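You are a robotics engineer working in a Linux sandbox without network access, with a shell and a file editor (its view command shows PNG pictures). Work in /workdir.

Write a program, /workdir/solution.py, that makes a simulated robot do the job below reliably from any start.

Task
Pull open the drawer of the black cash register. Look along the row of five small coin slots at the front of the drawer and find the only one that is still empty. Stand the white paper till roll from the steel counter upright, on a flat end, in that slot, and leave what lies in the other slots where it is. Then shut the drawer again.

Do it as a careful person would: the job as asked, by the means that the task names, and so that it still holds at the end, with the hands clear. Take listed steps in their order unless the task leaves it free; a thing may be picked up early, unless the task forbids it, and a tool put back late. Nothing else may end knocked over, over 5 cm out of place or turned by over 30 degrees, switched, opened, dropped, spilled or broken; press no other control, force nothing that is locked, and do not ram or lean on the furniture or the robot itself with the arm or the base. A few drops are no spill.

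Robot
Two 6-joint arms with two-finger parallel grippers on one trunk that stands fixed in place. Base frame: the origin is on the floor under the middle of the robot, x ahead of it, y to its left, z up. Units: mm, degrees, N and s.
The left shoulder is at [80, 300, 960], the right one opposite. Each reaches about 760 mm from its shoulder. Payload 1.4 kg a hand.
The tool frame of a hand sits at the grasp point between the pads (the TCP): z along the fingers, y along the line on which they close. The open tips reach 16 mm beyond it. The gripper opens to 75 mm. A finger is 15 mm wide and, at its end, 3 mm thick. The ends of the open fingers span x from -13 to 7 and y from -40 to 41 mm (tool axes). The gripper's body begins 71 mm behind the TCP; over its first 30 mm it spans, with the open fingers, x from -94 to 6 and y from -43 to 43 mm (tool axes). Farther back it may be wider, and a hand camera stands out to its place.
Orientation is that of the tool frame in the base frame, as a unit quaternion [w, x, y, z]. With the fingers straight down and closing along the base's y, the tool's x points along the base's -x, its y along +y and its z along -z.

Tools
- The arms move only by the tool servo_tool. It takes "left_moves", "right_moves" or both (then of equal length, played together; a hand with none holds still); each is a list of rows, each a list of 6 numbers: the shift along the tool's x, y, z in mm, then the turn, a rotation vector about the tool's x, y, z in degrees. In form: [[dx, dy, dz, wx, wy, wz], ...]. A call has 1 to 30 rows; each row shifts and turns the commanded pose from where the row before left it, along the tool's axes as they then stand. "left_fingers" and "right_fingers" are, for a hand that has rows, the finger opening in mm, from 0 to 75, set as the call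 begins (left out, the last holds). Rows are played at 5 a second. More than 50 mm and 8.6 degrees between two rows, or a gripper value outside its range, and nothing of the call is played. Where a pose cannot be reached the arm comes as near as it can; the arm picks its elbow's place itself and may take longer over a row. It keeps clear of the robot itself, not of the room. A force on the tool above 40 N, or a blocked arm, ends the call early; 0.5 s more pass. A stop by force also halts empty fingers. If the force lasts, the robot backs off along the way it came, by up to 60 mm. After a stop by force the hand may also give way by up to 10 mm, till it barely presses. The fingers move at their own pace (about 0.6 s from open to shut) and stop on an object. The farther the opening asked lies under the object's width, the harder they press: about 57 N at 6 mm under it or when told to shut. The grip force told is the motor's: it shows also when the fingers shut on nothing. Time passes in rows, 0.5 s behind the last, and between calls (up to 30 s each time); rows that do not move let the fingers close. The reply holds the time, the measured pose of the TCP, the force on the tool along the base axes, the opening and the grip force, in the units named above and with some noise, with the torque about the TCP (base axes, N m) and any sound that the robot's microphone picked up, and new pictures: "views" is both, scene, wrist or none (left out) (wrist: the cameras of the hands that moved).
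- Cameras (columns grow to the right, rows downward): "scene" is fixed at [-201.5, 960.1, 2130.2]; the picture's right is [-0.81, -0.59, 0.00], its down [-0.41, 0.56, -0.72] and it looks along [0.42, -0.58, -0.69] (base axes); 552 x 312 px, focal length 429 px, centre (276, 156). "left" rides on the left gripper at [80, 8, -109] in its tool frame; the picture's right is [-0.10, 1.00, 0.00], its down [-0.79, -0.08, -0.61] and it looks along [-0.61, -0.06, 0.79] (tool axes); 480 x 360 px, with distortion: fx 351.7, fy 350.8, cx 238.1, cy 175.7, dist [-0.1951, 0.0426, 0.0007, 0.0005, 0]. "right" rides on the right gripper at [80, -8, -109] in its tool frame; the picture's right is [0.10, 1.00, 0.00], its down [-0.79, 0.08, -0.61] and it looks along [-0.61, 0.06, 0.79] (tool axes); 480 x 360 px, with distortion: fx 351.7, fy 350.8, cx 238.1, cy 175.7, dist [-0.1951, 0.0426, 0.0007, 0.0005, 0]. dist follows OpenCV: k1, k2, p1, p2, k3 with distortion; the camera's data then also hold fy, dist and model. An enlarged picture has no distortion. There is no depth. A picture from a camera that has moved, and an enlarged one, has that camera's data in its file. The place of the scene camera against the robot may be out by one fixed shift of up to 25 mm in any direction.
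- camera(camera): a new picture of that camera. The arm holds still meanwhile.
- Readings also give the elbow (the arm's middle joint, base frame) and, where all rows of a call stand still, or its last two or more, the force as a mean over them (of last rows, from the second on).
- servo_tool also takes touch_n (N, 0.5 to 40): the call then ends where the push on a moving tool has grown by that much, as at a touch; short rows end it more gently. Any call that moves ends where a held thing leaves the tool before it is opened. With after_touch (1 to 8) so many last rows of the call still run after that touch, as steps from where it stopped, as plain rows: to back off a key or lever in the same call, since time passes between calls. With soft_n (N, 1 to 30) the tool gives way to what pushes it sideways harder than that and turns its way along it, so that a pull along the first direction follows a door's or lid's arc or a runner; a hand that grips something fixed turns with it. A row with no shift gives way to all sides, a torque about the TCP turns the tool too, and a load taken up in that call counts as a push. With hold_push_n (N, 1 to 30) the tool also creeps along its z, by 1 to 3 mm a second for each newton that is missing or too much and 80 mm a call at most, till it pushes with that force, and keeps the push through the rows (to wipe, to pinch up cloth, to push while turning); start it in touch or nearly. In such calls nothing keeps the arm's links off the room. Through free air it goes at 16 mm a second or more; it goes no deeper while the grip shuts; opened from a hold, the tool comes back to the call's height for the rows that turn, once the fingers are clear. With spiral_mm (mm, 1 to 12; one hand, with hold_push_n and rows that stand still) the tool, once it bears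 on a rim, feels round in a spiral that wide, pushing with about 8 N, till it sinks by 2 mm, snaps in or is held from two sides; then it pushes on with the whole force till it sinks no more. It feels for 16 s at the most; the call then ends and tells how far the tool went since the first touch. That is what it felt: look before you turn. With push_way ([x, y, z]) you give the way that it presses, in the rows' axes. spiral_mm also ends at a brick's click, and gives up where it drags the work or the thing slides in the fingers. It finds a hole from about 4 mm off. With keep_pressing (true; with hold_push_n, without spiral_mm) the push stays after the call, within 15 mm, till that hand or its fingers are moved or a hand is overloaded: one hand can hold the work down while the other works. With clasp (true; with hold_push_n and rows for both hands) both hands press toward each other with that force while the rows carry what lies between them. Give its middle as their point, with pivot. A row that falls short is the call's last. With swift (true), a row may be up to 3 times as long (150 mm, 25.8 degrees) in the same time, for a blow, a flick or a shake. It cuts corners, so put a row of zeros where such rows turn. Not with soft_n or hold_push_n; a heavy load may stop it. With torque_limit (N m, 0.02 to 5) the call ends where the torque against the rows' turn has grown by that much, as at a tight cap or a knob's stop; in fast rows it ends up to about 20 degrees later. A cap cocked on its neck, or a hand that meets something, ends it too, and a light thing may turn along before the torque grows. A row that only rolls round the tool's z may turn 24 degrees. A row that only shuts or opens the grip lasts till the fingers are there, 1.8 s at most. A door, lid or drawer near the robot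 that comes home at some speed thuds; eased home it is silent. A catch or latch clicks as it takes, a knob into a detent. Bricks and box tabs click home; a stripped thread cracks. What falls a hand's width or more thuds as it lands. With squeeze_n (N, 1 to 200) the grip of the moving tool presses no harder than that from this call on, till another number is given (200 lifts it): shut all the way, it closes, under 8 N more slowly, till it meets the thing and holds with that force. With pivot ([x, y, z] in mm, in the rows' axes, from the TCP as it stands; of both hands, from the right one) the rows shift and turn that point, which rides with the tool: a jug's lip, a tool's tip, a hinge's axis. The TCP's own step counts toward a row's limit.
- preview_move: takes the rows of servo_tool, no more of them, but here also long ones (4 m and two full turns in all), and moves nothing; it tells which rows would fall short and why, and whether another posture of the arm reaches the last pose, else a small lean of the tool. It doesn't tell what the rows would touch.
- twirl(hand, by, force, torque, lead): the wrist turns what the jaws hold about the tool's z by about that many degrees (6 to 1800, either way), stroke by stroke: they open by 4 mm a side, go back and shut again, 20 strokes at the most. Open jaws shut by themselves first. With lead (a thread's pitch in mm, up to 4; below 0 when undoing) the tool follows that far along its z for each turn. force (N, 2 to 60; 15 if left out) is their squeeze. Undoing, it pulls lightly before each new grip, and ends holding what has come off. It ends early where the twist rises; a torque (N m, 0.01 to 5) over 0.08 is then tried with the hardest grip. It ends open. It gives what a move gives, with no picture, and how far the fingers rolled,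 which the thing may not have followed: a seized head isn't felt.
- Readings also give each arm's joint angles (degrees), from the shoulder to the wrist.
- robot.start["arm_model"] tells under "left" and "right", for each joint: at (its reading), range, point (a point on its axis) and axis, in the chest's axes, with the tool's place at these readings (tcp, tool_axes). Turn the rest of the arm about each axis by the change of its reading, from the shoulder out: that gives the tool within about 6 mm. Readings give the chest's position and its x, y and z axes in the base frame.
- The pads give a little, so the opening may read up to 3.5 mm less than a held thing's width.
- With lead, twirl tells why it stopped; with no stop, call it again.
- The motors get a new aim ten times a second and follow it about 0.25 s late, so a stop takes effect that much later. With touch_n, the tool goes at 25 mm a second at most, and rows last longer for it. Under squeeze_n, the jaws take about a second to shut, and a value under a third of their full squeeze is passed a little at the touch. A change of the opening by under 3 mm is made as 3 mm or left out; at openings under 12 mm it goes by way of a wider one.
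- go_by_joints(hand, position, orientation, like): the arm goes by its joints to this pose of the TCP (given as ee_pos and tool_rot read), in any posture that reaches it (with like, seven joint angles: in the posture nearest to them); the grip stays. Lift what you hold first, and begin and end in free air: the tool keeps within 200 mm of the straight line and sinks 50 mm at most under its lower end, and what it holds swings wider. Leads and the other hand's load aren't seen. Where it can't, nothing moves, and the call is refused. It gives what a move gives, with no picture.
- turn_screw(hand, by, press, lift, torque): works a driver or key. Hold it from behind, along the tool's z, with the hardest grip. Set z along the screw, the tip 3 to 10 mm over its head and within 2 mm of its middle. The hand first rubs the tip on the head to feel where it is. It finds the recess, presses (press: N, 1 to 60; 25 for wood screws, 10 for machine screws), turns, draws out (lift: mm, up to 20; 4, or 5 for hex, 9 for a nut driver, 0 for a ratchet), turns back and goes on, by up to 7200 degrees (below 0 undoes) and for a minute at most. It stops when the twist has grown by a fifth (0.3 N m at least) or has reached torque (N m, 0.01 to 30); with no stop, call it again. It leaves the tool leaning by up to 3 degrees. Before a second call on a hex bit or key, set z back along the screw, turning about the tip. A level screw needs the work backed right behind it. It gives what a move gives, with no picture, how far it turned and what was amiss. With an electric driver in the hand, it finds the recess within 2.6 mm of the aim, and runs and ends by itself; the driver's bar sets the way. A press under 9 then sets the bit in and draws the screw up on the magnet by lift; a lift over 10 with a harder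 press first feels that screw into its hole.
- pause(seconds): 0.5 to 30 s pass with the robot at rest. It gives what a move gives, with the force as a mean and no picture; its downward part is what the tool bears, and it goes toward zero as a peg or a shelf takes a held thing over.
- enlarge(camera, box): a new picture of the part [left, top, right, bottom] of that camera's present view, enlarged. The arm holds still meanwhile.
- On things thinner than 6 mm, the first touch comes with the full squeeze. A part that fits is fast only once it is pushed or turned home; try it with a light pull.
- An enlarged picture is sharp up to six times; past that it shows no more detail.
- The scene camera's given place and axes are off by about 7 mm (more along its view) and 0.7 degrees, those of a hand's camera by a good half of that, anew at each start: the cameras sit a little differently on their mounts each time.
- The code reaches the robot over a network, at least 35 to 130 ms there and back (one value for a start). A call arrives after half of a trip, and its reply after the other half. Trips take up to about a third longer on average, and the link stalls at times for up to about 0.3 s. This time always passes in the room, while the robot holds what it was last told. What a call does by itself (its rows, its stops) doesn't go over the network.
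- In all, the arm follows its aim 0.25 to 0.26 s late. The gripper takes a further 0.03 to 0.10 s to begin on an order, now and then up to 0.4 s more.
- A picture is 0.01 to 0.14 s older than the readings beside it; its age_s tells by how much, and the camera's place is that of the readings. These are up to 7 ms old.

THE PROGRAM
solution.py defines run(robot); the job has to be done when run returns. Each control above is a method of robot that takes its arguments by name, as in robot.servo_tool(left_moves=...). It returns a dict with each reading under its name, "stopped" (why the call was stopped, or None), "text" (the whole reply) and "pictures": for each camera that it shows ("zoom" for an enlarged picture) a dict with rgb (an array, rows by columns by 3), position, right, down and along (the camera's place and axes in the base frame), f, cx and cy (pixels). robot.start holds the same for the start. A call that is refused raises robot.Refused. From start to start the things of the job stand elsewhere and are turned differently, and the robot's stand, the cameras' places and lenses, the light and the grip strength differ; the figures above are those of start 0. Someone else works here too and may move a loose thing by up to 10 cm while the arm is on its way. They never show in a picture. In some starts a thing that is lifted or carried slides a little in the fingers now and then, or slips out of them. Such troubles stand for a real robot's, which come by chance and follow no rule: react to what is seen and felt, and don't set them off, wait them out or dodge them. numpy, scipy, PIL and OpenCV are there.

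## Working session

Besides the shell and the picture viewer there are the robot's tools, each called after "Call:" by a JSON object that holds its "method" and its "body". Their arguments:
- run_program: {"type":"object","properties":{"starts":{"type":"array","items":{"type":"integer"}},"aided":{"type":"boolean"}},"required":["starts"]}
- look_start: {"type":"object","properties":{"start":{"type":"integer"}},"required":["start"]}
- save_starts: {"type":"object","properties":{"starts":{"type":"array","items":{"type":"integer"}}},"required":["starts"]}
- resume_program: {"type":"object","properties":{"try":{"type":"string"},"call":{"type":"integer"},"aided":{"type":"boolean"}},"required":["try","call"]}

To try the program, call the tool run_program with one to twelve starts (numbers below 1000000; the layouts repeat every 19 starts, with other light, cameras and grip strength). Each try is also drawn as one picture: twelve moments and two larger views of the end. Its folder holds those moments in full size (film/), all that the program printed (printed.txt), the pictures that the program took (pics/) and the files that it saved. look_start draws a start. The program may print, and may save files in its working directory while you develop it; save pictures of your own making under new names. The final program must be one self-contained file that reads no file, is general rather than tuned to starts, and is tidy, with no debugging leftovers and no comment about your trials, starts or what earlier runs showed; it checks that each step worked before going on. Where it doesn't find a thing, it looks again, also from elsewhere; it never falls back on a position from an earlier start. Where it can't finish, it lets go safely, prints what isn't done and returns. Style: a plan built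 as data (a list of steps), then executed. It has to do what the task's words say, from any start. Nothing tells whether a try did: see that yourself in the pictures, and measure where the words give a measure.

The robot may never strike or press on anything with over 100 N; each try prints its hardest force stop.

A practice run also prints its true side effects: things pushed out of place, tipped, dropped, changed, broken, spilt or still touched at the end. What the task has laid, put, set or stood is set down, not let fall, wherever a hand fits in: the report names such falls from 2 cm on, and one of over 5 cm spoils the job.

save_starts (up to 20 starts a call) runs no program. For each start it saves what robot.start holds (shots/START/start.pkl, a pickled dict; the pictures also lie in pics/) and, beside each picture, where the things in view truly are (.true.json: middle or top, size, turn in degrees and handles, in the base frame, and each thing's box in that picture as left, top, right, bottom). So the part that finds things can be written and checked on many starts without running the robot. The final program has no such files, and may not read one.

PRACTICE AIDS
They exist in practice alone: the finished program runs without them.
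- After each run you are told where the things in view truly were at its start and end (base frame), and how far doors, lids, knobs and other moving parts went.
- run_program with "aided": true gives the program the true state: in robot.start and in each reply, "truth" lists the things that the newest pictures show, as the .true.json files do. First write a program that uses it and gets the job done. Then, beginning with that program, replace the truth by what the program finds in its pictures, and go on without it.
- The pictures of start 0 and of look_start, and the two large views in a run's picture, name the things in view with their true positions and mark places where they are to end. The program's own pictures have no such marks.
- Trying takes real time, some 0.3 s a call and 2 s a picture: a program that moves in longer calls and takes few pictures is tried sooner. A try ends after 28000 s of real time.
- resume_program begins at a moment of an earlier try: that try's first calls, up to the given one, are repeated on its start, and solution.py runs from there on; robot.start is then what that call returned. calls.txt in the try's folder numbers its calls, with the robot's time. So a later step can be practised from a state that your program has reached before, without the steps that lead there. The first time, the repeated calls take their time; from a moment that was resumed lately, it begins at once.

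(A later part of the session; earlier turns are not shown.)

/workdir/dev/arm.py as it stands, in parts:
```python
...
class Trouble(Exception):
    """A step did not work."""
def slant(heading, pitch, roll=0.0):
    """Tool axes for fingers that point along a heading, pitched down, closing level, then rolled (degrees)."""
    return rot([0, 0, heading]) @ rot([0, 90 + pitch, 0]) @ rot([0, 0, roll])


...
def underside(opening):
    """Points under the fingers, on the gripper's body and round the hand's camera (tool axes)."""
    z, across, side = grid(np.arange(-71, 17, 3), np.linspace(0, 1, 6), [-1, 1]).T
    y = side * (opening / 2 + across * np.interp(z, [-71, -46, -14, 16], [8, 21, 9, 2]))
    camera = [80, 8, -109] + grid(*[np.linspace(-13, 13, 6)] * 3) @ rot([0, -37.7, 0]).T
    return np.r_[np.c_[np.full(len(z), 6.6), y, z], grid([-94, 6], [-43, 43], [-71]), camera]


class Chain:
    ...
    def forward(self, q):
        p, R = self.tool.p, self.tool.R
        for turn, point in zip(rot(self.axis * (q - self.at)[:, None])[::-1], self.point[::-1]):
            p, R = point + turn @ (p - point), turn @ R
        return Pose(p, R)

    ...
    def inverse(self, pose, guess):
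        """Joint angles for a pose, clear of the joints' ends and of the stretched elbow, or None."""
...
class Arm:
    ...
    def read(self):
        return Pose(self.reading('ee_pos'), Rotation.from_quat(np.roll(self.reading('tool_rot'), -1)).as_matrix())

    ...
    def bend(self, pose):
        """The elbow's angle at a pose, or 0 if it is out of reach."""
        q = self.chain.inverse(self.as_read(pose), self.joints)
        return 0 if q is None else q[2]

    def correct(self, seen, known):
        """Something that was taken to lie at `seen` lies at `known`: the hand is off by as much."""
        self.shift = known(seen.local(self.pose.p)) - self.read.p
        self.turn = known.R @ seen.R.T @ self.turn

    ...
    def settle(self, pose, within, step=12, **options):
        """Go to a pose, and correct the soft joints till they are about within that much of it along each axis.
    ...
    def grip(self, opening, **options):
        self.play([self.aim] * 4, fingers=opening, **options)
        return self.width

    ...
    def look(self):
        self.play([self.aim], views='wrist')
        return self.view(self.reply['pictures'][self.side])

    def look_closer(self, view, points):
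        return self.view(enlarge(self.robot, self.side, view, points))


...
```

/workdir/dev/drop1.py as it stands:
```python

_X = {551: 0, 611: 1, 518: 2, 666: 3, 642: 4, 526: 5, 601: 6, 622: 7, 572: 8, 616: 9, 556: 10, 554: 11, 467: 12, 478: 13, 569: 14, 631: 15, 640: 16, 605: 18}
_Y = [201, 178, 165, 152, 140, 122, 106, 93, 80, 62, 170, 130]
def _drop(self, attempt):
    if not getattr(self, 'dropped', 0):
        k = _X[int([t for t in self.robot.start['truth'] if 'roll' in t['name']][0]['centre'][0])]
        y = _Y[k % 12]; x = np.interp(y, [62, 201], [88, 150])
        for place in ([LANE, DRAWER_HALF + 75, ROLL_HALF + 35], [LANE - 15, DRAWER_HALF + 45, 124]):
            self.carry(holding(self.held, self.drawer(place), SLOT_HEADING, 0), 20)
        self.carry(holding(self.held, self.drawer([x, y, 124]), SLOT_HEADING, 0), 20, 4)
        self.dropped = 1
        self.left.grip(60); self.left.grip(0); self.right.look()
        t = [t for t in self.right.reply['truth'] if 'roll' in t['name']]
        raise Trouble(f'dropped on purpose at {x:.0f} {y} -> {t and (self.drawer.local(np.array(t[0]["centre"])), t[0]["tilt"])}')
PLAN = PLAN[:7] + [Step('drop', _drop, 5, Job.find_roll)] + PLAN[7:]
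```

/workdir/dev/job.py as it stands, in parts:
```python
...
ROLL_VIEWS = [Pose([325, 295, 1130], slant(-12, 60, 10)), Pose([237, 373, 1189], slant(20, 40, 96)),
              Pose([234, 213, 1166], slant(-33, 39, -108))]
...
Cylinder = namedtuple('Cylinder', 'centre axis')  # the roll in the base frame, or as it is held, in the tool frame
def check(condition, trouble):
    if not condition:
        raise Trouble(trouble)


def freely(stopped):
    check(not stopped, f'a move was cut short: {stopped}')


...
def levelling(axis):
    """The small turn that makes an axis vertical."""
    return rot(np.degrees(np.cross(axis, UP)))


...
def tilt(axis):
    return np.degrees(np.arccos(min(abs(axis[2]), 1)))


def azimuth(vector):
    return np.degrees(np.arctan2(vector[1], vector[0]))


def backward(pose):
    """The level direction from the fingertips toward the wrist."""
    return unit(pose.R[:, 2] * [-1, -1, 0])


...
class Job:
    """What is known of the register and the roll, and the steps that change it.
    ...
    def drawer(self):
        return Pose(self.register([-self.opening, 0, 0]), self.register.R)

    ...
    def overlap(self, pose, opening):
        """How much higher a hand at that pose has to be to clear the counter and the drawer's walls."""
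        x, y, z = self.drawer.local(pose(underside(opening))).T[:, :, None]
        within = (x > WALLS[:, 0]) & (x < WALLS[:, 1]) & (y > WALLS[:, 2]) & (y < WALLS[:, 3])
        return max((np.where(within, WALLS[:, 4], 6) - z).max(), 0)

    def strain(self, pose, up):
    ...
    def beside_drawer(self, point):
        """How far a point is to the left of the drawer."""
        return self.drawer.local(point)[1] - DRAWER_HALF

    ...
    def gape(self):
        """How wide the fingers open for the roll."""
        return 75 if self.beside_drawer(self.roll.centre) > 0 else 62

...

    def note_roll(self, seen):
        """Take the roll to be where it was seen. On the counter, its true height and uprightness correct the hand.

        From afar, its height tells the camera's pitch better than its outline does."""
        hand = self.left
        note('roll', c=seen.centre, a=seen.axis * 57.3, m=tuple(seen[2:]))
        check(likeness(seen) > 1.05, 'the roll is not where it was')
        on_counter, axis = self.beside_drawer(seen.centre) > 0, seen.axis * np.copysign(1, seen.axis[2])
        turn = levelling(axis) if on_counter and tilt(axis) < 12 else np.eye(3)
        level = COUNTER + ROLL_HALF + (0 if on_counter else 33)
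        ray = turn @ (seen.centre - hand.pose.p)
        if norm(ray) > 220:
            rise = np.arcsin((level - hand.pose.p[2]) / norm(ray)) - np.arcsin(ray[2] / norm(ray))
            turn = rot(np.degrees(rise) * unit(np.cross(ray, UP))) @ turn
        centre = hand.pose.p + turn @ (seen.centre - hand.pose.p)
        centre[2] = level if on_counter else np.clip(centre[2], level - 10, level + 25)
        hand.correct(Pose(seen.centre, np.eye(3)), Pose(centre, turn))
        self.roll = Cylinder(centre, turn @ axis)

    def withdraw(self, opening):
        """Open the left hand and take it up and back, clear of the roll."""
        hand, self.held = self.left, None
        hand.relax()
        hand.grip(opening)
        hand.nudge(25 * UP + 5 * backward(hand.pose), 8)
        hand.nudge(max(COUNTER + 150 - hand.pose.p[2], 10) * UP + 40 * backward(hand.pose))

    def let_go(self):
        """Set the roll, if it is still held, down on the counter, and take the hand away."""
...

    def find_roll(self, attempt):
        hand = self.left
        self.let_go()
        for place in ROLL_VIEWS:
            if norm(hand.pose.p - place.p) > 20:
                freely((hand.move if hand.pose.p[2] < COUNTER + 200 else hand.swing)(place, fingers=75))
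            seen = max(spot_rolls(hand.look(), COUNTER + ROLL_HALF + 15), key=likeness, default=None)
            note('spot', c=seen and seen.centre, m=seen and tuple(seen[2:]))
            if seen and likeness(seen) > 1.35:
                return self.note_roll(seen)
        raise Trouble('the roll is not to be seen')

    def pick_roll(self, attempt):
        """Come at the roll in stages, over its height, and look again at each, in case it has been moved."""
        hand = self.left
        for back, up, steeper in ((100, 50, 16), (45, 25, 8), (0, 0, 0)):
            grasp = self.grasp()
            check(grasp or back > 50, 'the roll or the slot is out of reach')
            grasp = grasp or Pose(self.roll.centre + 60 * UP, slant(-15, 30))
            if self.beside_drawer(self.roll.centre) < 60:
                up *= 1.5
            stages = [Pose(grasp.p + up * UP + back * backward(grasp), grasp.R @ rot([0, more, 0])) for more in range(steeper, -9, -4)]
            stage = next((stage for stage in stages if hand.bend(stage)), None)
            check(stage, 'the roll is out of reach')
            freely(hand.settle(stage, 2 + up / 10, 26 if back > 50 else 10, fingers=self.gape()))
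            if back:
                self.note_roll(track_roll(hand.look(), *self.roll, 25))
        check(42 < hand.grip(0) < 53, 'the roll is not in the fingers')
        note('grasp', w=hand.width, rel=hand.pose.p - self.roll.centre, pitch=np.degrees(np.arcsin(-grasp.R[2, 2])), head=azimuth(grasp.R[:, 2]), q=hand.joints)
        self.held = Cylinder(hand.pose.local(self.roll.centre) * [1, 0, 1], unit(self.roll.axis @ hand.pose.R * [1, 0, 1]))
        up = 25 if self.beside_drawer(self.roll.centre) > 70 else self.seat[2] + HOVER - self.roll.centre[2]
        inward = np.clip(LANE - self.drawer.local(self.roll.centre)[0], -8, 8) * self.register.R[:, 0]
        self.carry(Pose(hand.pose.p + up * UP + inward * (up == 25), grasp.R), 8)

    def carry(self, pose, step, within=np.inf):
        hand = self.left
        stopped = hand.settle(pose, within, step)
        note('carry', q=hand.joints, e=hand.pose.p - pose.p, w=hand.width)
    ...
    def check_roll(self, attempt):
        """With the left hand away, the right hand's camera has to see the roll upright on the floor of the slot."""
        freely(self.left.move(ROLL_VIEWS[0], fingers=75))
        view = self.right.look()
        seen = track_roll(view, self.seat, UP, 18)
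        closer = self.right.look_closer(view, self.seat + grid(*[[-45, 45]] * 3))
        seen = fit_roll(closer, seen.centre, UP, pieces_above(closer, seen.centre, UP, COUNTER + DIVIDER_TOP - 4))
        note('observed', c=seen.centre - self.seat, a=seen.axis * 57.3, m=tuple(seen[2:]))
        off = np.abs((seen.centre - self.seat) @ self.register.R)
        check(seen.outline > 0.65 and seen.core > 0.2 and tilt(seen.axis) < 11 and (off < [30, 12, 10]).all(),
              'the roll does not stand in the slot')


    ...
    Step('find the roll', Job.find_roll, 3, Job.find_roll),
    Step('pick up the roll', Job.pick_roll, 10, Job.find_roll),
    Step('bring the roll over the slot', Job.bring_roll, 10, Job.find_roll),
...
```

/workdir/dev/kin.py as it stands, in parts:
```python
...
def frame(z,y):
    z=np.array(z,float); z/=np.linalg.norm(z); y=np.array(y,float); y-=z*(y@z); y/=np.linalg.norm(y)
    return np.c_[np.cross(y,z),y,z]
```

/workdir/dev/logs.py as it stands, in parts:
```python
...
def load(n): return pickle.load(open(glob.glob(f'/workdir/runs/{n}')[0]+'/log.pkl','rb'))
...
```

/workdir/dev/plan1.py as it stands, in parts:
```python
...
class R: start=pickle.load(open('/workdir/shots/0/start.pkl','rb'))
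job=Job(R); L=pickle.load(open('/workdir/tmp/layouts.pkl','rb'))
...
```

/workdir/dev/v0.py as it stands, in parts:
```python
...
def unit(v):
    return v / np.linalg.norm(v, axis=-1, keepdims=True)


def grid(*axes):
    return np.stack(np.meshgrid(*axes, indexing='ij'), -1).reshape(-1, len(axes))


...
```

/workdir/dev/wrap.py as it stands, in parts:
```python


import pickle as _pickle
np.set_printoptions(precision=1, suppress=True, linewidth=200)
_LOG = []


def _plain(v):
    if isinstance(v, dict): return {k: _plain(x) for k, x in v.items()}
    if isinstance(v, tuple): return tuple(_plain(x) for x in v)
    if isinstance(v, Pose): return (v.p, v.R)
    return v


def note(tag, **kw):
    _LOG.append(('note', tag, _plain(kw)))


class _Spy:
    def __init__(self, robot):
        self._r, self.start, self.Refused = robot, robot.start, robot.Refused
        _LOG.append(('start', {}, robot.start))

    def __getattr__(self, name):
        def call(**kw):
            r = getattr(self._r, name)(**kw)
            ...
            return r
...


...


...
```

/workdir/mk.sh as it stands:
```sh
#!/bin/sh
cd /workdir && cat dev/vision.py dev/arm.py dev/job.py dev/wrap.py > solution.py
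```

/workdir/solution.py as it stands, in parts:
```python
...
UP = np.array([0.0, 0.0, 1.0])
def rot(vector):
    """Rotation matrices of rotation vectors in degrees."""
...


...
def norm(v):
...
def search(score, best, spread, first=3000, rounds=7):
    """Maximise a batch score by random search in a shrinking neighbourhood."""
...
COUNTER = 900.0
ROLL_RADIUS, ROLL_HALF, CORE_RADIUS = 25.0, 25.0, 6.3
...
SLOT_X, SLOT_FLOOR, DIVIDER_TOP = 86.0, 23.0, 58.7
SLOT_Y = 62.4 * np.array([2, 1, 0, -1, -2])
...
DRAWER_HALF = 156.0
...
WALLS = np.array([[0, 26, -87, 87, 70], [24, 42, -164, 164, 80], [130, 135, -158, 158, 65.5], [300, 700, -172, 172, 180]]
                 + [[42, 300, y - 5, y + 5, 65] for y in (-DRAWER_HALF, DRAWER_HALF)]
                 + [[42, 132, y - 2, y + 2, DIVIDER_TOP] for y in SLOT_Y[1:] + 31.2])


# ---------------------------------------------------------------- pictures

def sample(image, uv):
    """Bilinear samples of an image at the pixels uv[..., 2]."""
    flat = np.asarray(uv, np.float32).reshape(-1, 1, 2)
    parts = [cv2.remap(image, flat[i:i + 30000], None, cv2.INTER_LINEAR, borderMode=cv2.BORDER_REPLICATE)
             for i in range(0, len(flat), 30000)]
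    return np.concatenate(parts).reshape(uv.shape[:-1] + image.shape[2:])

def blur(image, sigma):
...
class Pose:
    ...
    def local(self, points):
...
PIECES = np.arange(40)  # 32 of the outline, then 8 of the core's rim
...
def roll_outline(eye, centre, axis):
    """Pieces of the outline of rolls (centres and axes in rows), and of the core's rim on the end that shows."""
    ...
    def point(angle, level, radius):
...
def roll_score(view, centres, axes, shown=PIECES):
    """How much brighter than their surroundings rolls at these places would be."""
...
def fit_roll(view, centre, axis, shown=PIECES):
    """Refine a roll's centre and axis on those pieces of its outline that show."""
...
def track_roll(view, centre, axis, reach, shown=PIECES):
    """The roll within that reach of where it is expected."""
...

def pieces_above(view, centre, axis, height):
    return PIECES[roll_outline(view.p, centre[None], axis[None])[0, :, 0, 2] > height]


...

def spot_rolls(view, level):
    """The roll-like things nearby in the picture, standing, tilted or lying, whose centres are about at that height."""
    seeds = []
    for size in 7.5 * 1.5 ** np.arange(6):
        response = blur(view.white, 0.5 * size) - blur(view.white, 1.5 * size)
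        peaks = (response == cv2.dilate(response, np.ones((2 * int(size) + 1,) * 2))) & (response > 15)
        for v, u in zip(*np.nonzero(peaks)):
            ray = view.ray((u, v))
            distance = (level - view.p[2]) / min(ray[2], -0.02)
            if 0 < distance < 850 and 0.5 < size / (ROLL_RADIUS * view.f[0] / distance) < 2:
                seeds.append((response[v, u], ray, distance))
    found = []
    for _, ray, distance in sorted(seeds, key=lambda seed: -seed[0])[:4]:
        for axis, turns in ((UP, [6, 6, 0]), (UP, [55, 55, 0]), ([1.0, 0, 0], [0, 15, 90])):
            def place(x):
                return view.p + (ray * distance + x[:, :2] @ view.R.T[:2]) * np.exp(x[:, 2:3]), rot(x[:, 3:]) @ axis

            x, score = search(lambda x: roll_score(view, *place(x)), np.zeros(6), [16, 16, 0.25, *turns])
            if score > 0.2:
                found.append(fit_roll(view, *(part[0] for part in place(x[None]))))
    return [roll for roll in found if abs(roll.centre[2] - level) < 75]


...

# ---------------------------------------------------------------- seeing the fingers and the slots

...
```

```bash
cd /workdir && python3 - <<'EOF'
s=open('dev/vision.py').read()
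def rep(a,b):
    global s
    assert s.count(a)==1,a
    s=s.replace(a,b)
rep('''SLOT_Y[1:] + 31.2])


# ---------------------------------------------------------------- pictures''','''SLOT_Y[1:] + 31.2])


def wall_tops(points):
    """The height of the wall, if any, at each point of the drawer's frame."""
    x, y = points[..., :1], points[..., 1:2]
    within = (x > WALLS[:, 0]) & (x < WALLS[:, 1]) & (y > WALLS[:, 2]) & (y < WALLS[:, 3])
    return np.where(within, WALLS[:, 4], -np.inf).max(-1)


# ---------------------------------------------------------------- pictures''')
rep('''def pieces_above(view, centre, axis, height):
    return PIECES[roll_outline(view.p, centre[None], axis[None])[0, :, 0, 2] > height]
''','''def pieces_past_walls(view, centre, axis, drawer):
    """The pieces of a roll's outline that the drawer's walls don't hide."""
    middles = drawer.local(roll_outline(view.p, centre[None], axis[None])[0, :, :2].mean(1))[:, None]
    sights = middles + unit(drawer.local(view.p) - middles) * np.arange(0, 150, 2)[:, None]
    return PIECES[(sights[..., 2] > wall_tops(sights)).all(1)]
''')
i=s.index("def spot_rolls("); j=s.index("# ---------------------------------------------------------------- seeing the fingers")
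s=s[:i]+'''def spot_rolls(view, level, within):
    """The roll-like things in the picture, standing, tilted or lying, whose centres are near that height in a region."""
    seeds = []
    for size in 7.5 * 1.5 ** np.arange(6):
        response = blur(view.white, 0.5 * size) - blur(view.white, 1.5 * size)
        peaks = (response == cv2.dilate(response, np.ones((2 * int(size) + 1,) * 2))) & (response > 15)
        for v, u in zip(*np.nonzero(peaks)):
            ray = view.ray((u, v))
            ray = ray * (level - view.p[2]) / min(ray[2], -0.02)
            if within(view.p + ray) and 0.5 < size * norm(ray) / (ROLL_RADIUS * view.f[0]) < 2:
                seeds.append((response[v, u], ray))
    found = []
    for _, ray in sorted(seeds, key=lambda seed: -seed[0])[:3]:
        for axis, turns in ((UP, [6, 6, 0]), (UP, [55, 55, 0]), ([1.0, 0, 0], [0, 15, 90])):
            def place(x):
                return view.p + (ray + x[:, :2] @ view.R.T[:2]) * np.exp(x[:, 2:3]), rot(x[:, 3:]) @ axis

            x, score = search(lambda x: roll_score(view, *place(x)), np.zeros(6), [16, 16, 0.2, *turns])
            if score > 0.2:
                found.append(fit_roll(view, *(part[0] for part in place(x[None]))))
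    return [roll for roll in found if abs(roll.centre[2] - level) < 70]


def likeness(roll):
    return roll.outline + 0.3 * roll.core + roll.contrast


'''+s[j:]
open('dev/vision.py','w').write(s)

s=open('dev/job.py').read()
rep('''    return unit(pose.R[:, 2] * [-1, -1, 0])''','''    return unit(np.cross(UP, pose.R[:, 1]))''')
rep('''        x, y, z = self.drawer.local(pose(underside(opening))).T[:, :, None]
        within = (x > WALLS[:, 0]) & (x < WALLS[:, 1]) & (y > WALLS[:, 2]) & (y < WALLS[:, 3])
        return max((np.where(within, WALLS[:, 4], 6) - z).max(), 0)
''','''        points = self.drawer.local(pose(underside(opening)))
        return max((np.maximum(wall_tops(points), 6) - points[:, 2]).max(), 0)
''')
i=s.index("    def note_roll("); j=s.index("    def withdraw(")
s=s[:i]+'''    def on_counter(self, point):
        return self.beside_drawer(point) > 0 and norm(point - self.left.chain.point[0]) < 800

    def in_drawer(self, point):
        x, y, _ = self.drawer.local(point)
        return 40 < x < self.opening and abs(y) < DRAWER_HALF

    def sight_roll(self, hand, level, within):
        """The roll, if that hand's camera shows it in a region and an enlarged picture bears it out."""
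        view, found = hand.look(), []
        for seen in sorted(spot_rolls(view, level, within), key=likeness)[-2:]:
            closer = hand.look_closer(view, seen.centre + grid(*[[-40, 40]] * 3))
            found.append(fit_roll(closer, *seen[:2], pieces_past_walls(closer, *seen[:2], self.drawer)))
            note('spot', c=found[-1].centre, a=found[-1].axis * 57.3, m=tuple(found[-1][2:]))
        return max((seen for seen in found if seen.outline > 0.75 and seen.contrast > 0.4), key=likeness, default=None)

    def note_roll(self, seen):
        """Take the roll to be where it was seen on the counter. Its true height and uprightness correct the hand.

        From afar, its height tells the camera's pitch better than its outline does."""
        hand, axis, level = self.left, seen.axis * np.copysign(1, seen.axis[2]), COUNTER + ROLL_HALF
        turn = levelling(axis) if tilt(axis) < 12 else np.eye(3)
        ray = turn @ (seen.centre - hand.pose.p)
        if norm(ray) > 220:
            rise = np.arcsin((level - hand.pose.p[2]) / norm(ray)) - np.arcsin(ray[2] / norm(ray))
            turn = rot(np.degrees(rise) * unit(np.cross(ray, UP))) @ turn
        centre = np.append((hand.pose.p + turn @ (seen.centre - hand.pose.p))[:2], level)
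        hand.correct(Pose(seen.centre, np.eye(3)), Pose(centre, turn))
        self.roll = Cylinder(centre, turn @ axis)

    def follow_roll(self):
        """Look at the roll again. If it lies in the drawer, its place is known, and tells where the hand is."""
        hand = self.left
        view = hand.look()
        seen = track_roll(view, *self.roll, 30, pieces_past_walls(view, *self.roll, self.drawer))
        note('roll', c=seen.centre, a=seen.axis * 57.3, m=tuple(seen[2:]))
        check(seen.outline > 0.55 and seen.contrast > 0.3, 'the roll is not where it was')
        if self.in_drawer(self.roll.centre):
            hand.shift = hand.shift + self.roll.centre - seen.centre
        else:
            self.note_roll(seen)

'''+s[j:]
i=s.index("    def find_roll("); j=s.index("        check(42 < hand.grip(0) < 53")
s=s[:i]+'''    def find_roll(self, attempt):
        """Look for the roll on the counter and, as it may have slipped there, in the drawer."""
        hand = self.left
        self.let_go()
        for place in ROLL_VIEWS:
            if norm(hand.pose.p - place.p) > 20:
                freely((hand.move if hand.pose.p[2] < COUNTER + 200 else hand.swing)(place, fingers=75))
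            seen = self.sight_roll(hand, COUNTER + ROLL_HALF, self.on_counter)
            if seen:
                return self.note_roll(seen)
            seen = self.sight_roll(self.right, COUNTER + DIVIDER_TOP, self.in_drawer)
            if seen:
                self.roll = Cylinder(seen.centre, seen.axis * np.copysign(1, seen.axis[2]))
                return
        raise Trouble('the roll is not to be seen')

    def lookout(self, grasp, back, up, steeper):
        """A pose in reach, back from a grasp and over it, from which the camera sees the roll."""
        heading, outward = azimuth(-backward(grasp)), azimuth(grasp.p - self.left.chain.point[0])
        for share, more in grid([0, 0.15, 0.3, 0.6], np.arange(steeper, -9, -4)):
            turn = rot(share * (outward - heading) * UP)
            pose = Pose(grasp.p + up * UP + back * turn @ backward(grasp), turn @ grasp.R @ rot([0, more, 0]))
            if self.left.bend(pose) and not self.overlap(pose, 75):
                return pose
        raise Trouble('the roll is out of reach')

    def pick_roll(self, attempt):
        """Come at the roll in stages, over its height, and look again at each, in case it has been moved."""
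        hand, higher = self.left, 1.5 if self.beside_drawer(self.roll.centre) < 60 else 1
        for back, up, steeper, step in ((100, 50, 16, 26), (45, 25, 8, 10)):
            grasp = self.grasp() or Pose(self.roll.centre + 60 * UP, slant(-15, 30))
            freely(hand.settle(self.lookout(grasp, back, up * higher, steeper), 2 + up / 10, step, fingers=self.gape()))
            self.follow_roll()
        grasp = self.grasp()
        check(grasp, 'the fingers cannot get at the roll')
        freely(hand.settle(grasp, 2, 10))
'''+s[j:]
rep("seen = fit_roll(closer, seen.centre, UP, pieces_above(closer, seen.centre, UP, COUNTER + DIVIDER_TOP - 4))","seen = fit_roll(closer, seen.centre, UP, shown)")
rep("        seen = track_roll(view, self.seat, UP, 18)\n","        shown = pieces_past_walls(view, self.seat, UP, self.drawer)\n        seen = track_roll(view, self.seat, UP, 18, shown)\n")
open('dev/job.py','w').write(s)
EOF
./mk.sh; python3 dev/plan1.py "(2,)"; grep -n "def let_go" -A16 dev/job.py; python3 dev/notes.py -c 034_start10 | grep -n -B12 -A3 "out of reach" | cut -c1-150 | tail -22
```

```text
== [706.0, -100.0, 956.0]
x by wall pitch 44 z 46 head -55 slot 0 0 t 0.0 aside pitch 40 z 47 head 0 lean 4 t 0.1
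slot1 pitch 44 z 76 head -46 slot 0 0 t 0.0 
slot2 pitch 44 z 69 head -37 slot 0 0 t 0.0 
slot2 front pitch 40 z 71 head -8 slot 0 0 t 0.0 
slot1 tilt30 pitch 24 z 85 head -90 slot 13 8 t 0.0 
slot1 tilt54 pitch 24 z 78 head -90 slot inf None t 0.0 aside pitch 64 z 46 head 0 lean 14 t 3.0
slot1 tilt-30 pitch 24 z 85 head -90 slot inf None t 0.0 aside pitch 28 z 50 head 0 lean 34 t 0.1
slot1 tilt-54 pitch 24 z 78 head -90 slot inf None t 0.0 aside pitch 128 z 24 head 105 lean 22 t 0.5
slot1 tilt90 none 0.0
slot1 lying x none 0.0
counter lying 0 pitch 36 z 25 head 0 slot inf None t 0.0 aside pitch 128 z 29 head 105 lean 2 t 1.2
counter lying 45 pitch 36 z 25 head 33 slot inf None t 0.0 aside pitch 128 z 33 head 105 lean 12 t 1.2
counter lying 90 pitch 36 z 25 head -90 slot inf None t 0.0 aside pitch 128 z 29 head 105 lean 2 t 1.2
counter lying 135 pitch 36 z 25 head -45 slot inf None t 0.0 aside pitch 128 z 29 head 105 lean 2 t 1.2
362:    def let_go(self):
363-        """Set the roll, if it is still held, down on the counter, and take the hand away."""
364-        hand = self.left
365-        pose = self.held and 40 < hand.width < 54 and self.pose_aside()
366-        if pose:
367-            hand.nudge(max(COUNTER + 145 - hand.pose.p[2], 0) * UP, 10)
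368-            hand.move(Pose(pose.p + 70 * UP, hand.pose.R), 16)
369-            hand.move(Pose(pose.p + 45 * UP, pose.R), 16)
370-            hand.settle(Pose(pose.p + 25 * UP, pose.R), 5)
371-            hand.move(Pose(pose.p - 4 * UP, pose.R), 4)
372-            note('aside', p=pose, got=hand.pose, f=hand.reading('contact_force'))
373-        if self.held or hand.pose.p[2] < COUNTER + 135:
374-            self.withdraw(75 if pose else float(np.clip(hand.width, 59, 75)))
375-        hand.shift, hand.turn = np.zeros(3), np.eye(3)
376-
377-    def find_roll(self, attempt):
378-        """Look for the roll on the counter and, as it may have slipped there, in the drawer."""
92-  [54] settle side=left n=1 e=[-0.9 -1.7 -0.5] within=5 fr=[0.2 0.7 0.2 0.2 0.3 0.3] 
93-55 left 11 129.9 [528.2, 277.4, 930.6] [0.3, 0.0, 0.7] 45.6 [18, 43, 0, 69, 67, 123, -86] 
94-  [55] aside p=([527.1 276.8 927.7],[[ 0.2  1.   0.1]
95- [ 0.8 -0.3  0.5]
96- [ 0.6  0.  -0.8]]) got=([528.2 277.4 925.9],[[ 0.2  1.   0.1]
97- [ 0.8 -0.3  0.5]
98- [ 0.6  0.  -0.8]]) f=[0.3 0.  0.7] 
99-56 left 2 130.9 [527.7, 277.9, 932.0] [-0.6, 0.0, -0.8] 45.6 [18, 43, 0, 68, 68, 123, -86] 
100-57 left 4 132.4 [527.7, 277.8, 932.0] [-2.4, 1.1, -1.2] 74.4 [19, 43, 0, 68, 68, 123, -86] 
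101-58 left 7 134.4 [526.6, 274.9, 956.4] [0.6, 1.1, -2.1] 74.4 [19, 42, 0, 64, 73, 124, -85] 
102-59 left 9 136.9 [518.4, 238.1, 1050.4] [4.8, -2.1, 1.4] 74.4 [24, 39, 0, 49, 86, 125, -83] 
103-60 left 25 138.6 [485.9, 248.4, 1063.9] [2.4, -2.9, 1.9] 74.4 [23, 32, 0, 54, 86, 119, -72] 
104:  [60] trouble step=find the roll why=a move was cut short: out of reach 
105-61 left 22 143.7 [317.9, 299.4, 1138.2] [3.2, 0.0, 2.9] 74.4 [0, -10, 0, 77, 84, 84, -20] 
106-62 left 1 144.4 [317.9, 299.4, 1138.2] [1.0, 0.3, 2.4] 74.4 [0, -10, 0, 77, 84, 84, -20] 
107-  [62] spot c=[544.7 272.  940.5] m=(1.00,1.00,0.63) 
```

```bash
cd /workdir && sed -i 's/freely((hand.move if hand.pose.p\[2\] < COUNTER + 200 else hand.swing)(place, fingers=75))/freely(hand.swing(place, fingers=75))/' dev/job.py && ./mk.sh && cat > dev/plan4.py <<'EOF'
import sys,pickle,time
exec(open('/workdir/solution.py').read())
class R: start=pickle.load(open('/workdir/shots/0/start.pkl','rb'))
job=Job(R); ch=job.left.chain
job.register=Pose([706,-100,900],np.eye(3)); job.opening=288; job.slot=SLOT_Y[1]
for p,h,pi in (([518,238,1050],105,128),([470,-20,1050],-25,44),([500,60,1050],-90,24),([620,130,1050],-15,36),([520,350,1050],5,44)):
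    q0=ch.inverse(Pose(p,slant(h,pi)),ch.at); q1=ch.inverse(ROLL_VIEWS[0],q0)
    P=[ch.forward(q) for q in np.linspace(q0,q1,9)]
    print([tuple(x.p.astype(int).tolist()) for x in P[::2]],max(job.overlap(Pose(x.p-40*UP,x.R),75) for x in P))
EOF
python3 dev/plan4.py; cat dev/vision.py dev/arm.py dev/job.py dev/drop1.py dev/wrap.py > solution.py; sed -i "s/Job.pick_roll, 10,/Job.pick_roll, 4,/" solution.py
```

```text
[(517, 238, 1049), (461, 229, 1079), (407, 239, 1097), (361, 263, 1112), (325, 294, 1129)] 0
[(469, -19, 1049), (465, 80, 1078), (436, 170, 1101), (387, 243, 1119), (325, 294, 1129)] 0
[(499, 60, 1049), (475, 120, 1075), (436, 182, 1097), (385, 241, 1115), (325, 294, 1129)] 0
[(619, 130, 1049), (561, 185, 1082), (490, 233, 1106), (410, 270, 1122), (324, 294, 1129)] 0
[(520, 350, 1050), (477, 332, 1073), (430, 316, 1094), (379, 304, 1113), (324, 294, 1129)] 0
```

Call:
{"method": "run_program", "body": {"starts": [1,2,3,4,5,7,9,11], "aided": true}}

```text
start 1: the program crashed; ended at 175 s after 82 calls; force stops 0; side effects: till roll tipped; till roll on the floor; till roll was dropped, not set down; picture: runs/035_start1/film.png
truly, at the start (base frame, mm): cash register cash drawer middle [825.0, -100.0, 936.0], slid to -0.0 (shut 0.0, open 300.0); till roll middle [611.0, 147.0, 925.0], turned -56.0 degrees; cash register cash key middle [777.0, -219.0, 1054.0], slid to -0.0 (shut 0.0, open 2.0)
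truly, at the end (base frame, mm): cash register cash drawer middle [534.0, -100.0, 936.0], slid to 291.5 (shut 0.0, open 300.0); second cash register coin slot top [451.0, -38.0, 923.0], turned -90.0 degrees; beer token middle [474.0, -225.0, 926.0], turned 0.0 degrees; beer token middle [474.0, -162.0, 926.0], turned 0.0 degrees; beer token middle [474.0, -100.0, 926.0], turned 0.0 degrees; beer token middle [474.0, 25.0, 926.0], turned 0.0 degrees; cash register cash key middle [777.0, -219.0, 1054.0], slid to -0.0 (shut 0.0, open 2.0)
truly, parts that move: cash register cash drawer slides from 0 (shut) to 300 (open) mm: -0 at the start, -0 to 292.5 on the way, 291.5 at the end; cash register cash key slides from 0 (shut) to 2 (open) mm: -0 at the start, -0 to -0 on the way, -0 at the end; cash register void key slides from 0 (shut) to 2 (open) mm: -0 at the start, -0 to -0 on the way, -0 at the end; cash register one key slides from 0 (shut) to 2 (open) mm: -0 at the start, -0 to -0 on the way, -0 at the end; cash register five key slides from 0 (shut) to 2 (open) mm: -0 at the start, -0 to -0 on the way, -0 at the end
drop: dropped on purpose at 140 178 -> (array([138.1, 190. ,  23. ]), 90)
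bring the roll over the slot: the roll sits askew in the fingers
solution.py:141: RuntimeWarning: Mean of empty slice.
  scale = view.scale(pieces[:, :2].mean((0, 1)))
  ret = um.true_divide(
Traceback (most recent call last):
  File "solution.py", line 1189, in run
    _run(_Spy(robot))
    ~~~~^^^^^^^^^^^^^
  File "solution.py", line 1126, in run
    step.action(job, failures[index])
    ~~~~~~~~~~~^^^^^^^^^^^^^^^^^^^^^^
  File "solution.py", line 1002, in find_roll
    seen = self.sight_roll(self.right, COUNTER + DIVIDER_TOP, self.in_drawer)
  File "solution.py", line 939, in sight_roll
    found.append(fit_roll(closer, *seen[:2], pieces_past_walls(closer, *seen[:2], self.drawer)))
                 ~~~~~~~~^^^^^^^^^^^^^^^^^^^^^^^^^^^^^^^^^^^^^^^^^^^^^^^^^^^^^^^^^^^^^^^^^^^^^^
  File "solution.py", line 321, in fit_roll
    x, matched = fit(view, lambda x: roll_outline(view.p, *place(x))[0, shown], np.zeros(len(shown), bool),
                 ~~~^^^^^^^^^^^^^^^^^^^^^^^^^^^^^^^^^^^^^^^^^^^^^^^^^^^^^^^^^^^^^^^^^^^^^^^^^^^^^^^^^^^^^^^
  File "solution.py", line 166, in fit
    found, normal, contrast = snap(view, model(x), ridge, reach)
                              ~~~~^^^^^^^^^^^^^^^^^^^^^^^^^^^^^^
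  File "solution.py", line 142, in snap
    gap = int(4 * np.clip(2.5 * scale, 2.5, 6))
ValueError: cannot convert float NaN to integer

start 2: the program crashed; ended at 124 s after 62 calls; force stops 0; side effects: till roll tipped; till roll was dropped, not set down; till roll was let fall 10 cm into its place; picture: runs/035_start2/film.png
truly, at the start (base frame, mm): cash register cash drawer middle [875.0, -100.0, 936.0], slid to 0.0 (shut 0.0, open 300.0); till roll middle [518.0, 290.0, 925.0], turned 67.0 degrees
truly, at the end (base frame, mm): cash register cash drawer middle [589.0, -100.0, 936.0], slid to 286.4 (shut 0.0, open 300.0); till roll middle [530.0, 103.0, 923.0], turned -1.0 degrees; second cash register coin slot top [506.0, -38.0, 923.0], turned -90.0 degrees; beer token middle [483.0, -225.0, 926.0], turned 0.0 degrees; beer token middle [483.0, -162.0, 926.0], turned 0.0 degrees; beer token middle [483.0, -100.0, 926.0], turned 0.0 degrees; beer token middle [483.0, 25.0, 926.0], turned 0.0 degrees; cash register cash key middle [827.0, -219.0, 1054.0], slid to -0.0 (shut 0.0, open 2.0)
truly, parts that move: cash register cash drawer slides from 0 (shut) to 300 (open) mm: 0 at the start, 0 to 287.2 on the way, 286.4 at the end; cash register cash key slides from 0 (shut) to 2 (open) mm: -0 at the start, -0 to -0 on the way, -0 at the end; cash register one key slides from 0 (shut) to 2 (open) mm: -0 at the start, -0 to -0 on the way, -0 at the end; cash register five key slides from 0 (shut) to 2 (open) mm: -0 at the start, -0 to -0 on the way, -0 at the end; cash register void key slides from 0 (shut) to 2 (open) mm: -0 at the start, -0 to -0 on the way, -0 at the end
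drop: dropped on purpose at 134 165 -> (array([111.6, 206. ,  23. ]), 90)
solution.py:141: RuntimeWarning: Mean of empty slice.
  scale = view.scale(pieces[:, :2].mean((0, 1)))
  ret = um.true_divide(
Traceback (most recent call last):
  File "solution.py", line 1189, in run
    _run(_Spy(robot))
    ~~~~^^^^^^^^^^^^^
  File "solution.py", line 1126, in run
    step.action(job, failures[index])
    ~~~~~~~~~~~^^^^^^^^^^^^^^^^^^^^^^
  File "solution.py", line 1002, in find_roll
    seen = self.sight_roll(self.right, COUNTER + DIVIDER_TOP, self.in_drawer)
  File "solution.py", line 939, in sight_roll
    found.append(fit_roll(closer, *seen[:2], pieces_past_walls(closer, *seen[:2], self.drawer)))
                 ~~~~~~~~^^^^^^^^^^^^^^^^^^^^^^^^^^^^^^^^^^^^^^^^^^^^^^^^^^^^^^^^^^^^^^^^^^^^^^
  File "solution.py", line 321, in fit_roll
    x, matched = fit(view, lambda x: roll_outline(view.p, *place(x))[0, shown], np.zeros(len(shown), bool),
                 ~~~^^^^^^^^^^^^^^^^^^^^^^^^^^^^^^^^^^^^^^^^^^^^^^^^^^^^^^^^^^^^^^^^^^^^^^^^^^^^^^^^^^^^^^^
  File "solution.py", line 166, in fit
    found, normal, contrast = snap(view, model(x), ridge, reach)
                              ~~~~^^^^^^^^^^^^^^^^^^^^^^^^^^^^^^
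  File "solution.py", line 142, in snap
    gap = int(4 * np.clip(2.5 * scale, 2.5, 6))
ValueError: cannot convert float NaN to integer

start 3: the program ran to its end; ended at 250 s after 120 calls; force stops 0; side effects: till roll tipped; till roll on the floor; till roll was dropped, not set down; till roll was let fall 89 cm into its place; picture: runs/035_start3/film.png
truly, at the start (base frame, mm): cash register cash drawer middle [875.0, -150.0, 936.0], slid to 0.0 (shut 0.0, open 300.0); till roll middle [666.0, 126.0, 925.0], turned -39.0 degrees
truly, at the end (base frame, mm): cash register cash drawer middle [585.0, -150.0, 936.0], slid to 290.3 (shut 0.0, open 300.0); second cash register coin slot top [502.0, -88.0, 923.0], turned -90.0 degrees; beer token middle [515.0, -275.0, 926.0], turned 0.0 degrees; beer token middle [515.0, -212.0, 926.0], turned 0.0 degrees; beer token middle [515.0, -150.0, 926.0], turned 0.0 degrees; beer token middle [515.0, -25.0, 926.0], turned 0.0 degrees; cash register cash key middle [827.0, -269.0, 1054.0], slid to -0.0 (shut 0.0, open 2.0)
truly, parts that move: cash register cash drawer slides from 0 (shut) to 300 (open) mm: 0 at the start, 0 to 290.4 on the way, 290.3 at the end; cash register cash key slides from 0 (shut) to 2 (open) mm: -0 at the start, -0 to -0 on the way, -0 at the end; cash register one key slides from 0 (shut) to 2 (open) mm: -0 at the start, -0 to -0 on the way, -0 at the end; cash register five key slides from 0 (shut) to 2 (open) mm: -0 at the start, -0 to -0 on the way, -0 at the end; cash register void key slides from 0 (shut) to 2 (open) mm: -0 at the start, -0 to -0 on the way, -0 at the end
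drop: dropped on purpose at 128 152 -> (array([ 96.3, 120.3,  69. ]), 53)
bring the roll over the slot: the roll sits askew in the fingers
find the roll: a move was cut short: the hand is held up
find the roll: a move was cut short: the hand is held up
find the roll: the roll is not to be seen
Not done: find the roll; pick up the roll; drop; bring the roll over the slot; stand the roll in the slot; see that the roll stands; shut the drawer

start 4: the program crashed; ended at 62 s after 28 calls; force stops 0; side effects: none; picture: runs/035_start4/film.png
truly, at the start (base frame, mm): cash register cash drawer middle [925.0, -50.0, 936.0], slid to 0.0 (shut 0.0, open 300.0); till roll middle [642.0, 190.0, 925.0], turned -19.0 degrees
truly, at the end (base frame, mm): cash register cash drawer middle [638.0, -50.0, 936.0], slid to 287.3 (shut 0.0, open 300.0); till roll middle [642.0, 190.0, 925.0], turned -19.0 degrees; second cash register coin slot top [555.0, 12.0, 923.0], turned -90.0 degrees; beer token middle [577.0, -175.0, 926.0], turned 0.0 degrees; beer token middle [577.0, -112.0, 926.0], turned 0.0 degrees; beer token middle [577.0, -50.0, 926.0], turned 0.0 degrees; beer token middle [577.0, 75.0, 926.0], turned 0.0 degrees; cash register cash key middle [877.0, -169.0, 1054.0], slid to -0.0 (shut 0.0, open 2.0)
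truly, parts that move: cash register cash drawer slides from 0 (shut) to 300 (open) mm: 0 at the start, 0 to 287.3 on the way, 287.3 at the end; cash register cash key slides from 0 (shut) to 2 (open) mm: -0 at the start, -0 to -0 on the way, -0 at the end; cash register one key slides from 0 (shut) to 2 (open) mm: -0 at the start, -0 to -0 on the way, -0 at the end; cash register five key slides from 0 (shut) to 2 (open) mm: -0 at the start, -0 to -0 on the way, -0 at the end; cash register void key slides from 0 (shut) to 2 (open) mm: -0 at the start, -0 to -0 on the way, -0 at the end
solution.py:141: RuntimeWarning: Mean of empty slice.
  scale = view.scale(pieces[:, :2].mean((0, 1)))
  ret = um.true_divide(
Traceback (most recent call last):
  File "solution.py", line 1189, in run
    _run(_Spy(robot))
    ~~~~^^^^^^^^^^^^^
  File "solution.py", line 1126, in run
    step.action(job, failures[index])
    ~~~~~~~~~~~^^^^^^^^^^^^^^^^^^^^^^
  File "solution.py", line 1002, in find_roll
    seen = self.sight_roll(self.right, COUNTER + DIVIDER_TOP, self.in_drawer)
  File "solution.py", line 939, in sight_roll
    found.append(fit_roll(closer, *seen[:2], pieces_past_walls(closer, *seen[:2], self.drawer)))
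                 ~~~~~~~~^^^^^^^^^^^^^^^^^^^^^^^^^^^^^^^^^^^^^^^^^^^^^^^^^^^^^^^^^^^^^^^^^^^^^^
  File "solution.py", line 321, in fit_roll
    x, matched = fit(view, lambda x: roll_outline(view.p, *place(x))[0, shown], np.zeros(len(shown), bool),
                 ~~~^^^^^^^^^^^^^^^^^^^^^^^^^^^^^^^^^^^^^^^^^^^^^^^^^^^^^^^^^^^^^^^^^^^^^^^^^^^^^^^^^^^^^^^
  File "solution.py", line 166, in fit
    found, normal, contrast = snap(view, model(x), ridge, reach)
                              ~~~~^^^^^^^^^^^^^^^^^^^^^^^^^^^^^^
  File "solution.py", line 142, in snap
    gap = int(4 * np.clip(2.5 * scale, 2.5, 6))
ValueError: cannot convert float NaN to integer

start 5: the program crashed; ended at 365 s after 201 calls; force stops 0; side effects: till roll was let fall 2 cm into its place; picture: runs/035_start5/film.png
truly, at the start (base frame, mm): cash register cash drawer middle [825.0, -100.0, 936.0], slid to 0.0 (shut 0.0, open 300.0); till roll middle [526.0, 261.0, 925.0], turned 49.0 degrees
truly, at the end (base frame, mm): cash register cash drawer middle [655.0, -100.0, 936.0], slid to 170.0 (shut 0.0, open 300.0); till roll middle [458.0, -39.0, 925.0], turned 10.0 degrees; second cash register coin slot top [573.0, -38.0, 923.0], turned -90.0 degrees; beer token middle [590.0, 25.0, 926.0], turned -1.0 degrees; beer token middle [591.0, -100.0, 926.0], turned 0.0 degrees; beer token middle [591.0, -162.0, 926.0], turned 0.0 degrees; cash register one key middle [800.0, -75.0, 1061.0], slid to -0.0 (shut 0.0, open 2.0); cash register cash key middle [777.0, -219.0, 1054.0], slid to -0.0 (shut 0.0, open 2.0); cash register five key middle [823.0, -99.0, 1068.0], slid to -0.0 (shut 0.0, open 2.0)
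truly, parts that move: cash register cash drawer slides from 0 (shut) to 300 (open) mm: 0 at the start, 0 to 287.2 on the way, 170 at the end; cash register cash key slides from 0 (shut) to 2 (open) mm: -0 at the start, -0 to -0 on the way, -0 at the end; cash register void key slides from 0 (shut) to 2 (open) mm: -0 at the start, -0 to -0 on the way, -0 at the end; cash register one key slides from 0 (shut) to 2 (open) mm: -0 at the start, -0 to -0 on the way, -0 at the end; cash register five key slides from 0 (shut) to 2 (open) mm: -0 at the start, -0 to -0 on the way, -0 at the end
drop: dropped on purpose at 115 122 -> (array([114.5, 130.7,  55. ]), 0)
pick up the roll: a move was cut short: the hand is held up
stand the roll in the slot: the roll does not go into the slot
bring the roll over the slot: the roll in the hand is not to be seen
see that the roll stands: the roll does not stand in the slot
Traceback (most recent call last):
  File "solution.py", line 1189, in run
    _run(_Spy(robot))
    ~~~~^^^^^^^^^^^^^
  File "solution.py", line 1126, in run
    step.action(job, failures[index])
    ~~~~~~~~~~~^^^^^^^^^^^^^^^^^^^^^^
  File "solution.py", line 1024, in pick_roll
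    self.follow_roll()
    ~~~~~~~~~~~~~~~~^^
  File "solution.py", line 961, in follow_roll
    seen = track_roll(view, *self.roll, 30, pieces_past_walls(view, *self.roll, self.drawer))
  File "solution.py", line 329, in track_roll
    x, _ = search(lambda x: roll_score(view, centre + x[:, :3], rot(x[:, 3:]) @ axis, shown), np.zeros(6), [reach] * 3 + [6] * 3)
           ~~~~~~^^^^^^^^^^^^^^^^^^^^^^^^^^^^^^^^^^^^^^^^^^^^^^^^^^^^^^^^^^^^^^^^^^^^^^^^^^^^^^^^^^^^^^^^^^^^^^^^^^^^^^^^^^^^^^^^
  File "solution.py", line 40, in search
    scores = score(trials)
  File "solution.py", line 329, in <lambda>
    x, _ = search(lambda x: roll_score(view, centre + x[:, :3], rot(x[:, 3:]) @ axis, shown), np.zeros(6), [reach] * 3 + [6] * 3)
                            ~~~~~~~~~~^^^^^^^^^^^^^^^^^^^^^^^^^^^^^^^^^^^^^^^^^^^^^^^^^^^^^^
  File "solution.py", line 312, in roll_score
    contrast = np.clip(sample(view.light, middle + step) - sample(view.light, middle - step), -0.3, 0.7)
                       ~~~~~~^^^^^^^^^^^^^^^^^^^^^^^^^^^
  File "solution.py", line 85, in sample
    return np.concatenate(parts).reshape(uv.shape[:-1] + image.shape[2:])
           ~~~~~~~~~~~~~~^^^^^^^
ValueError: need at least one array to concatenate

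start 7: the program ran to its end; ended at 483 s after 236 calls; force stops 4, the hardest at 46 N; side effects: till roll tipped; till roll on the floor; till roll was dropped, not set down; picture: runs/035_start7/film.png
truly, at the start (base frame, mm): cash register cash drawer middle [875.0, -100.0, 936.0], slid to 0.0 (shut 0.0, open 300.0); till roll middle [622.0, 305.0, 925.0], turned 34.0 degrees
truly, at the end (base frame, mm): cash register cash drawer middle [588.0, -100.0, 936.0], slid to 287.1 (shut 0.0, open 300.0); till roll middle [527.0, 220.0, 23.0], turned 88.0 degrees; second cash register coin slot top [505.0, -38.0, 923.0], turned -90.0 degrees; beer token middle [523.0, 25.0, 926.0], turned 0.0 degrees; beer token middle [523.0, -100.0, 926.0], turned 0.0 degrees; beer token middle [523.0, -225.0, 926.0], turned 0.0 degrees; beer token middle [523.0, -162.0, 926.0], turned 0.0 degrees; cash register cash key middle [827.0, -219.0, 1054.0], slid to -0.0 (shut 0.0, open 2.0)
truly, parts that move: cash register cash drawer slides from 0 (shut) to 300 (open) mm: 0 at the start, 0 to 294.1 on the way, 287.1 at the end; cash register cash key slides from 0 (shut) to 2 (open) mm: -0 at the start, -0 to -0 on the way, -0 at the end; cash register one key slides from 0 (shut) to 2 (open) mm: -0 at the start, -0 to -0 on the way, -0 at the end; cash register five key slides from 0 (shut) to 2 (open) mm: -0 at the start, -0 to -0 on the way, -0 at the end; cash register void key slides from 0 (shut) to 2 (open) mm: -0 at the start, -0 to -0 on the way, -0 at the end
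drop: dropped on purpose at 102 93 -> (array([86.4, 57.5, 64. ]), 46)
bring the roll over the slot: the roll sits askew in the fingers
pick up the roll: the roll is not where it was
bring the roll over the slot: the roll sits askew in the fingers
pick up the roll: the roll is out of reach
pick up the roll: the roll is not where it was
find the roll: the roll is not to be seen
find the roll: the roll is not to be seen
pick up the roll: the roll is not where it was
Not done: pick up the roll; drop; bring the roll over the slot; stand the roll in the slot; see that the roll stands; shut the drawer

start 9: the program ran to its end; ended at 234 s after 110 calls; force stops 0; side effects: till roll was dropped, not set down; till roll was let fall 5 cm into its place; picture: runs/035_start9/film.png
truly, at the start (base frame, mm): cash register cash drawer middle [875.0, -100.0, 936.0], slid to 0.0 (shut 0.0, open 300.0); till roll middle [616.0, 215.0, 925.0], turned 44.0 degrees
truly, at the end (base frame, mm): cash register cash drawer middle [875.0, -100.0, 936.0], slid to 0.0 (shut 0.0, open 300.0); till roll middle [795.0, -37.0, 948.0], turned 108.0 degrees; beer token middle [775.0, -100.0, 926.0], turned 0.0 degrees; cash register one key middle [850.0, -75.0, 1061.0], slid to -0.0 (shut 0.0, open 2.0); cash register cash key middle [827.0, -219.0, 1054.0], slid to -0.0 (shut 0.0, open 2.0); cash register five key middle [873.0, -99.0, 1068.0], slid to -0.0 (shut 0.0, open 2.0); beer token middle [775.0, 25.0, 926.0], turned 0.0 degrees; cash register void key middle [896.0, -219.0, 1076.0], slid to -0.0 (shut 0.0, open 2.0)
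truly, parts that move: cash register cash drawer slides from 0 (shut) to 300 (open) mm: 0 at the start, 0 to 290.6 on the way, 0 at the end; cash register cash key slides from 0 (shut) to 2 (open) mm: -0 at the start, -0 to -0 on the way, -0 at the end; cash register one key slides from 0 (shut) to 2 (open) mm: -0 at the start, -0 to -0 on the way, -0 at the end; cash register five key slides from 0 (shut) to 2 (open) mm: -0 at the start, -0 to -0 on the way, -0 at the end; cash register void key slides from 0 (shut) to 2 (open) mm: -0 at the start, -0 to -0 on the way, -0 at the end
drop: dropped on purpose at 88 62 -> (array([76.3, 69.1, 64. ]), 47)
bring the roll over the slot: the roll sits askew in the fingers
The roll stands in the empty slot and the drawer is shut.

start 11: the program crashed; ended at 102 s after 50 calls; force stops 0; side effects: till roll tipped; till roll was dropped, not set down; till roll was let fall 5 cm into its place; picture: runs/035_start11/film.png
truly, at the start (base frame, mm): cash register cash drawer middle [875.0, -100.0, 936.0], slid to 0.0 (shut 0.0, open 300.0); till roll middle [554.0, 225.0, 925.0], turned -84.0 degrees
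truly, at the end (base frame, mm): cash register cash drawer middle [585.0, -100.0, 936.0], slid to 290.3 (shut 0.0, open 300.0); till roll middle [514.0, 20.0, 951.0], turned -90.0 degrees; second cash register coin slot top [502.0, -38.0, 923.0], turned -90.0 degrees; beer token middle [479.0, -225.0, 926.0], turned 0.0 degrees; beer token middle [479.0, -162.0, 926.0], turned 0.0 degrees; beer token middle [479.0, -100.0, 926.0], turned 0.0 degrees; beer token middle [479.0, 25.0, 926.0], turned 0.0 degrees; cash register cash key middle [827.0, -219.0, 1054.0], slid to -0.0 (shut 0.0, open 2.0)
truly, parts that move: cash register cash drawer slides from 0 (shut) to 300 (open) mm: 0 at the start, 0 to 290.3 on the way, 290.3 at the end; cash register cash key slides from 0 (shut) to 2 (open) mm: -0 at the start, -0 to -0 on the way, -0 at the end; cash register one key slides from 0 (shut) to 2 (open) mm: -0 at the start, -0 to -0 on the way, -0 at the end; cash register five key slides from 0 (shut) to 2 (open) mm: -0 at the start, -0 to -0 on the way, -0 at the end; cash register void key slides from 0 (shut) to 2 (open) mm: -0 at the start, -0 to -0 on the way, -0 at the end
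drop: dropped on purpose at 118 130 -> (array([ 92.3, 117.9,  51. ]), 79)
solution.py:141: RuntimeWarning: Mean of empty slice.
  scale = view.scale(pieces[:, :2].mean((0, 1)))
  ret = um.true_divide(
Traceback (most recent call last):
  File "solution.py", line 1189, in run
    _run(_Spy(robot))
    ~~~~^^^^^^^^^^^^^
  File "solution.py", line 1126, in run
    step.action(job, failures[index])
    ~~~~~~~~~~~^^^^^^^^^^^^^^^^^^^^^^
  File "solution.py", line 1002, in find_roll
    seen = self.sight_roll(self.right, COUNTER + DIVIDER_TOP, self.in_drawer)
  File "solution.py", line 939, in sight_roll
    found.append(fit_roll(closer, *seen[:2], pieces_past_walls(closer, *seen[:2], self.drawer)))
                 ~~~~~~~~^^^^^^^^^^^^^^^^^^^^^^^^^^^^^^^^^^^^^^^^^^^^^^^^^^^^^^^^^^^^^^^^^^^^^^
  File "solution.py", line 321, in fit_roll
    x, matched = fit(view, lambda x: roll_outline(view.p, *place(x))[0, shown], np.zeros(len(shown), bool),
                 ~~~^^^^^^^^^^^^^^^^^^^^^^^^^^^^^^^^^^^^^^^^^^^^^^^^^^^^^^^^^^^^^^^^^^^^^^^^^^^^^^^^^^^^^^^
  File "solution.py", line 166, in fit
    found, normal, contrast = snap(view, model(x), ridge, reach)
                              ~~~~^^^^^^^^^^^^^^^^^^^^^^^^^^^^^^
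  File "solution.py", line 142, in snap
    gap = int(4 * np.clip(2.5 * scale, 2.5, 6))
ValueError: cannot convert float NaN to integer
```

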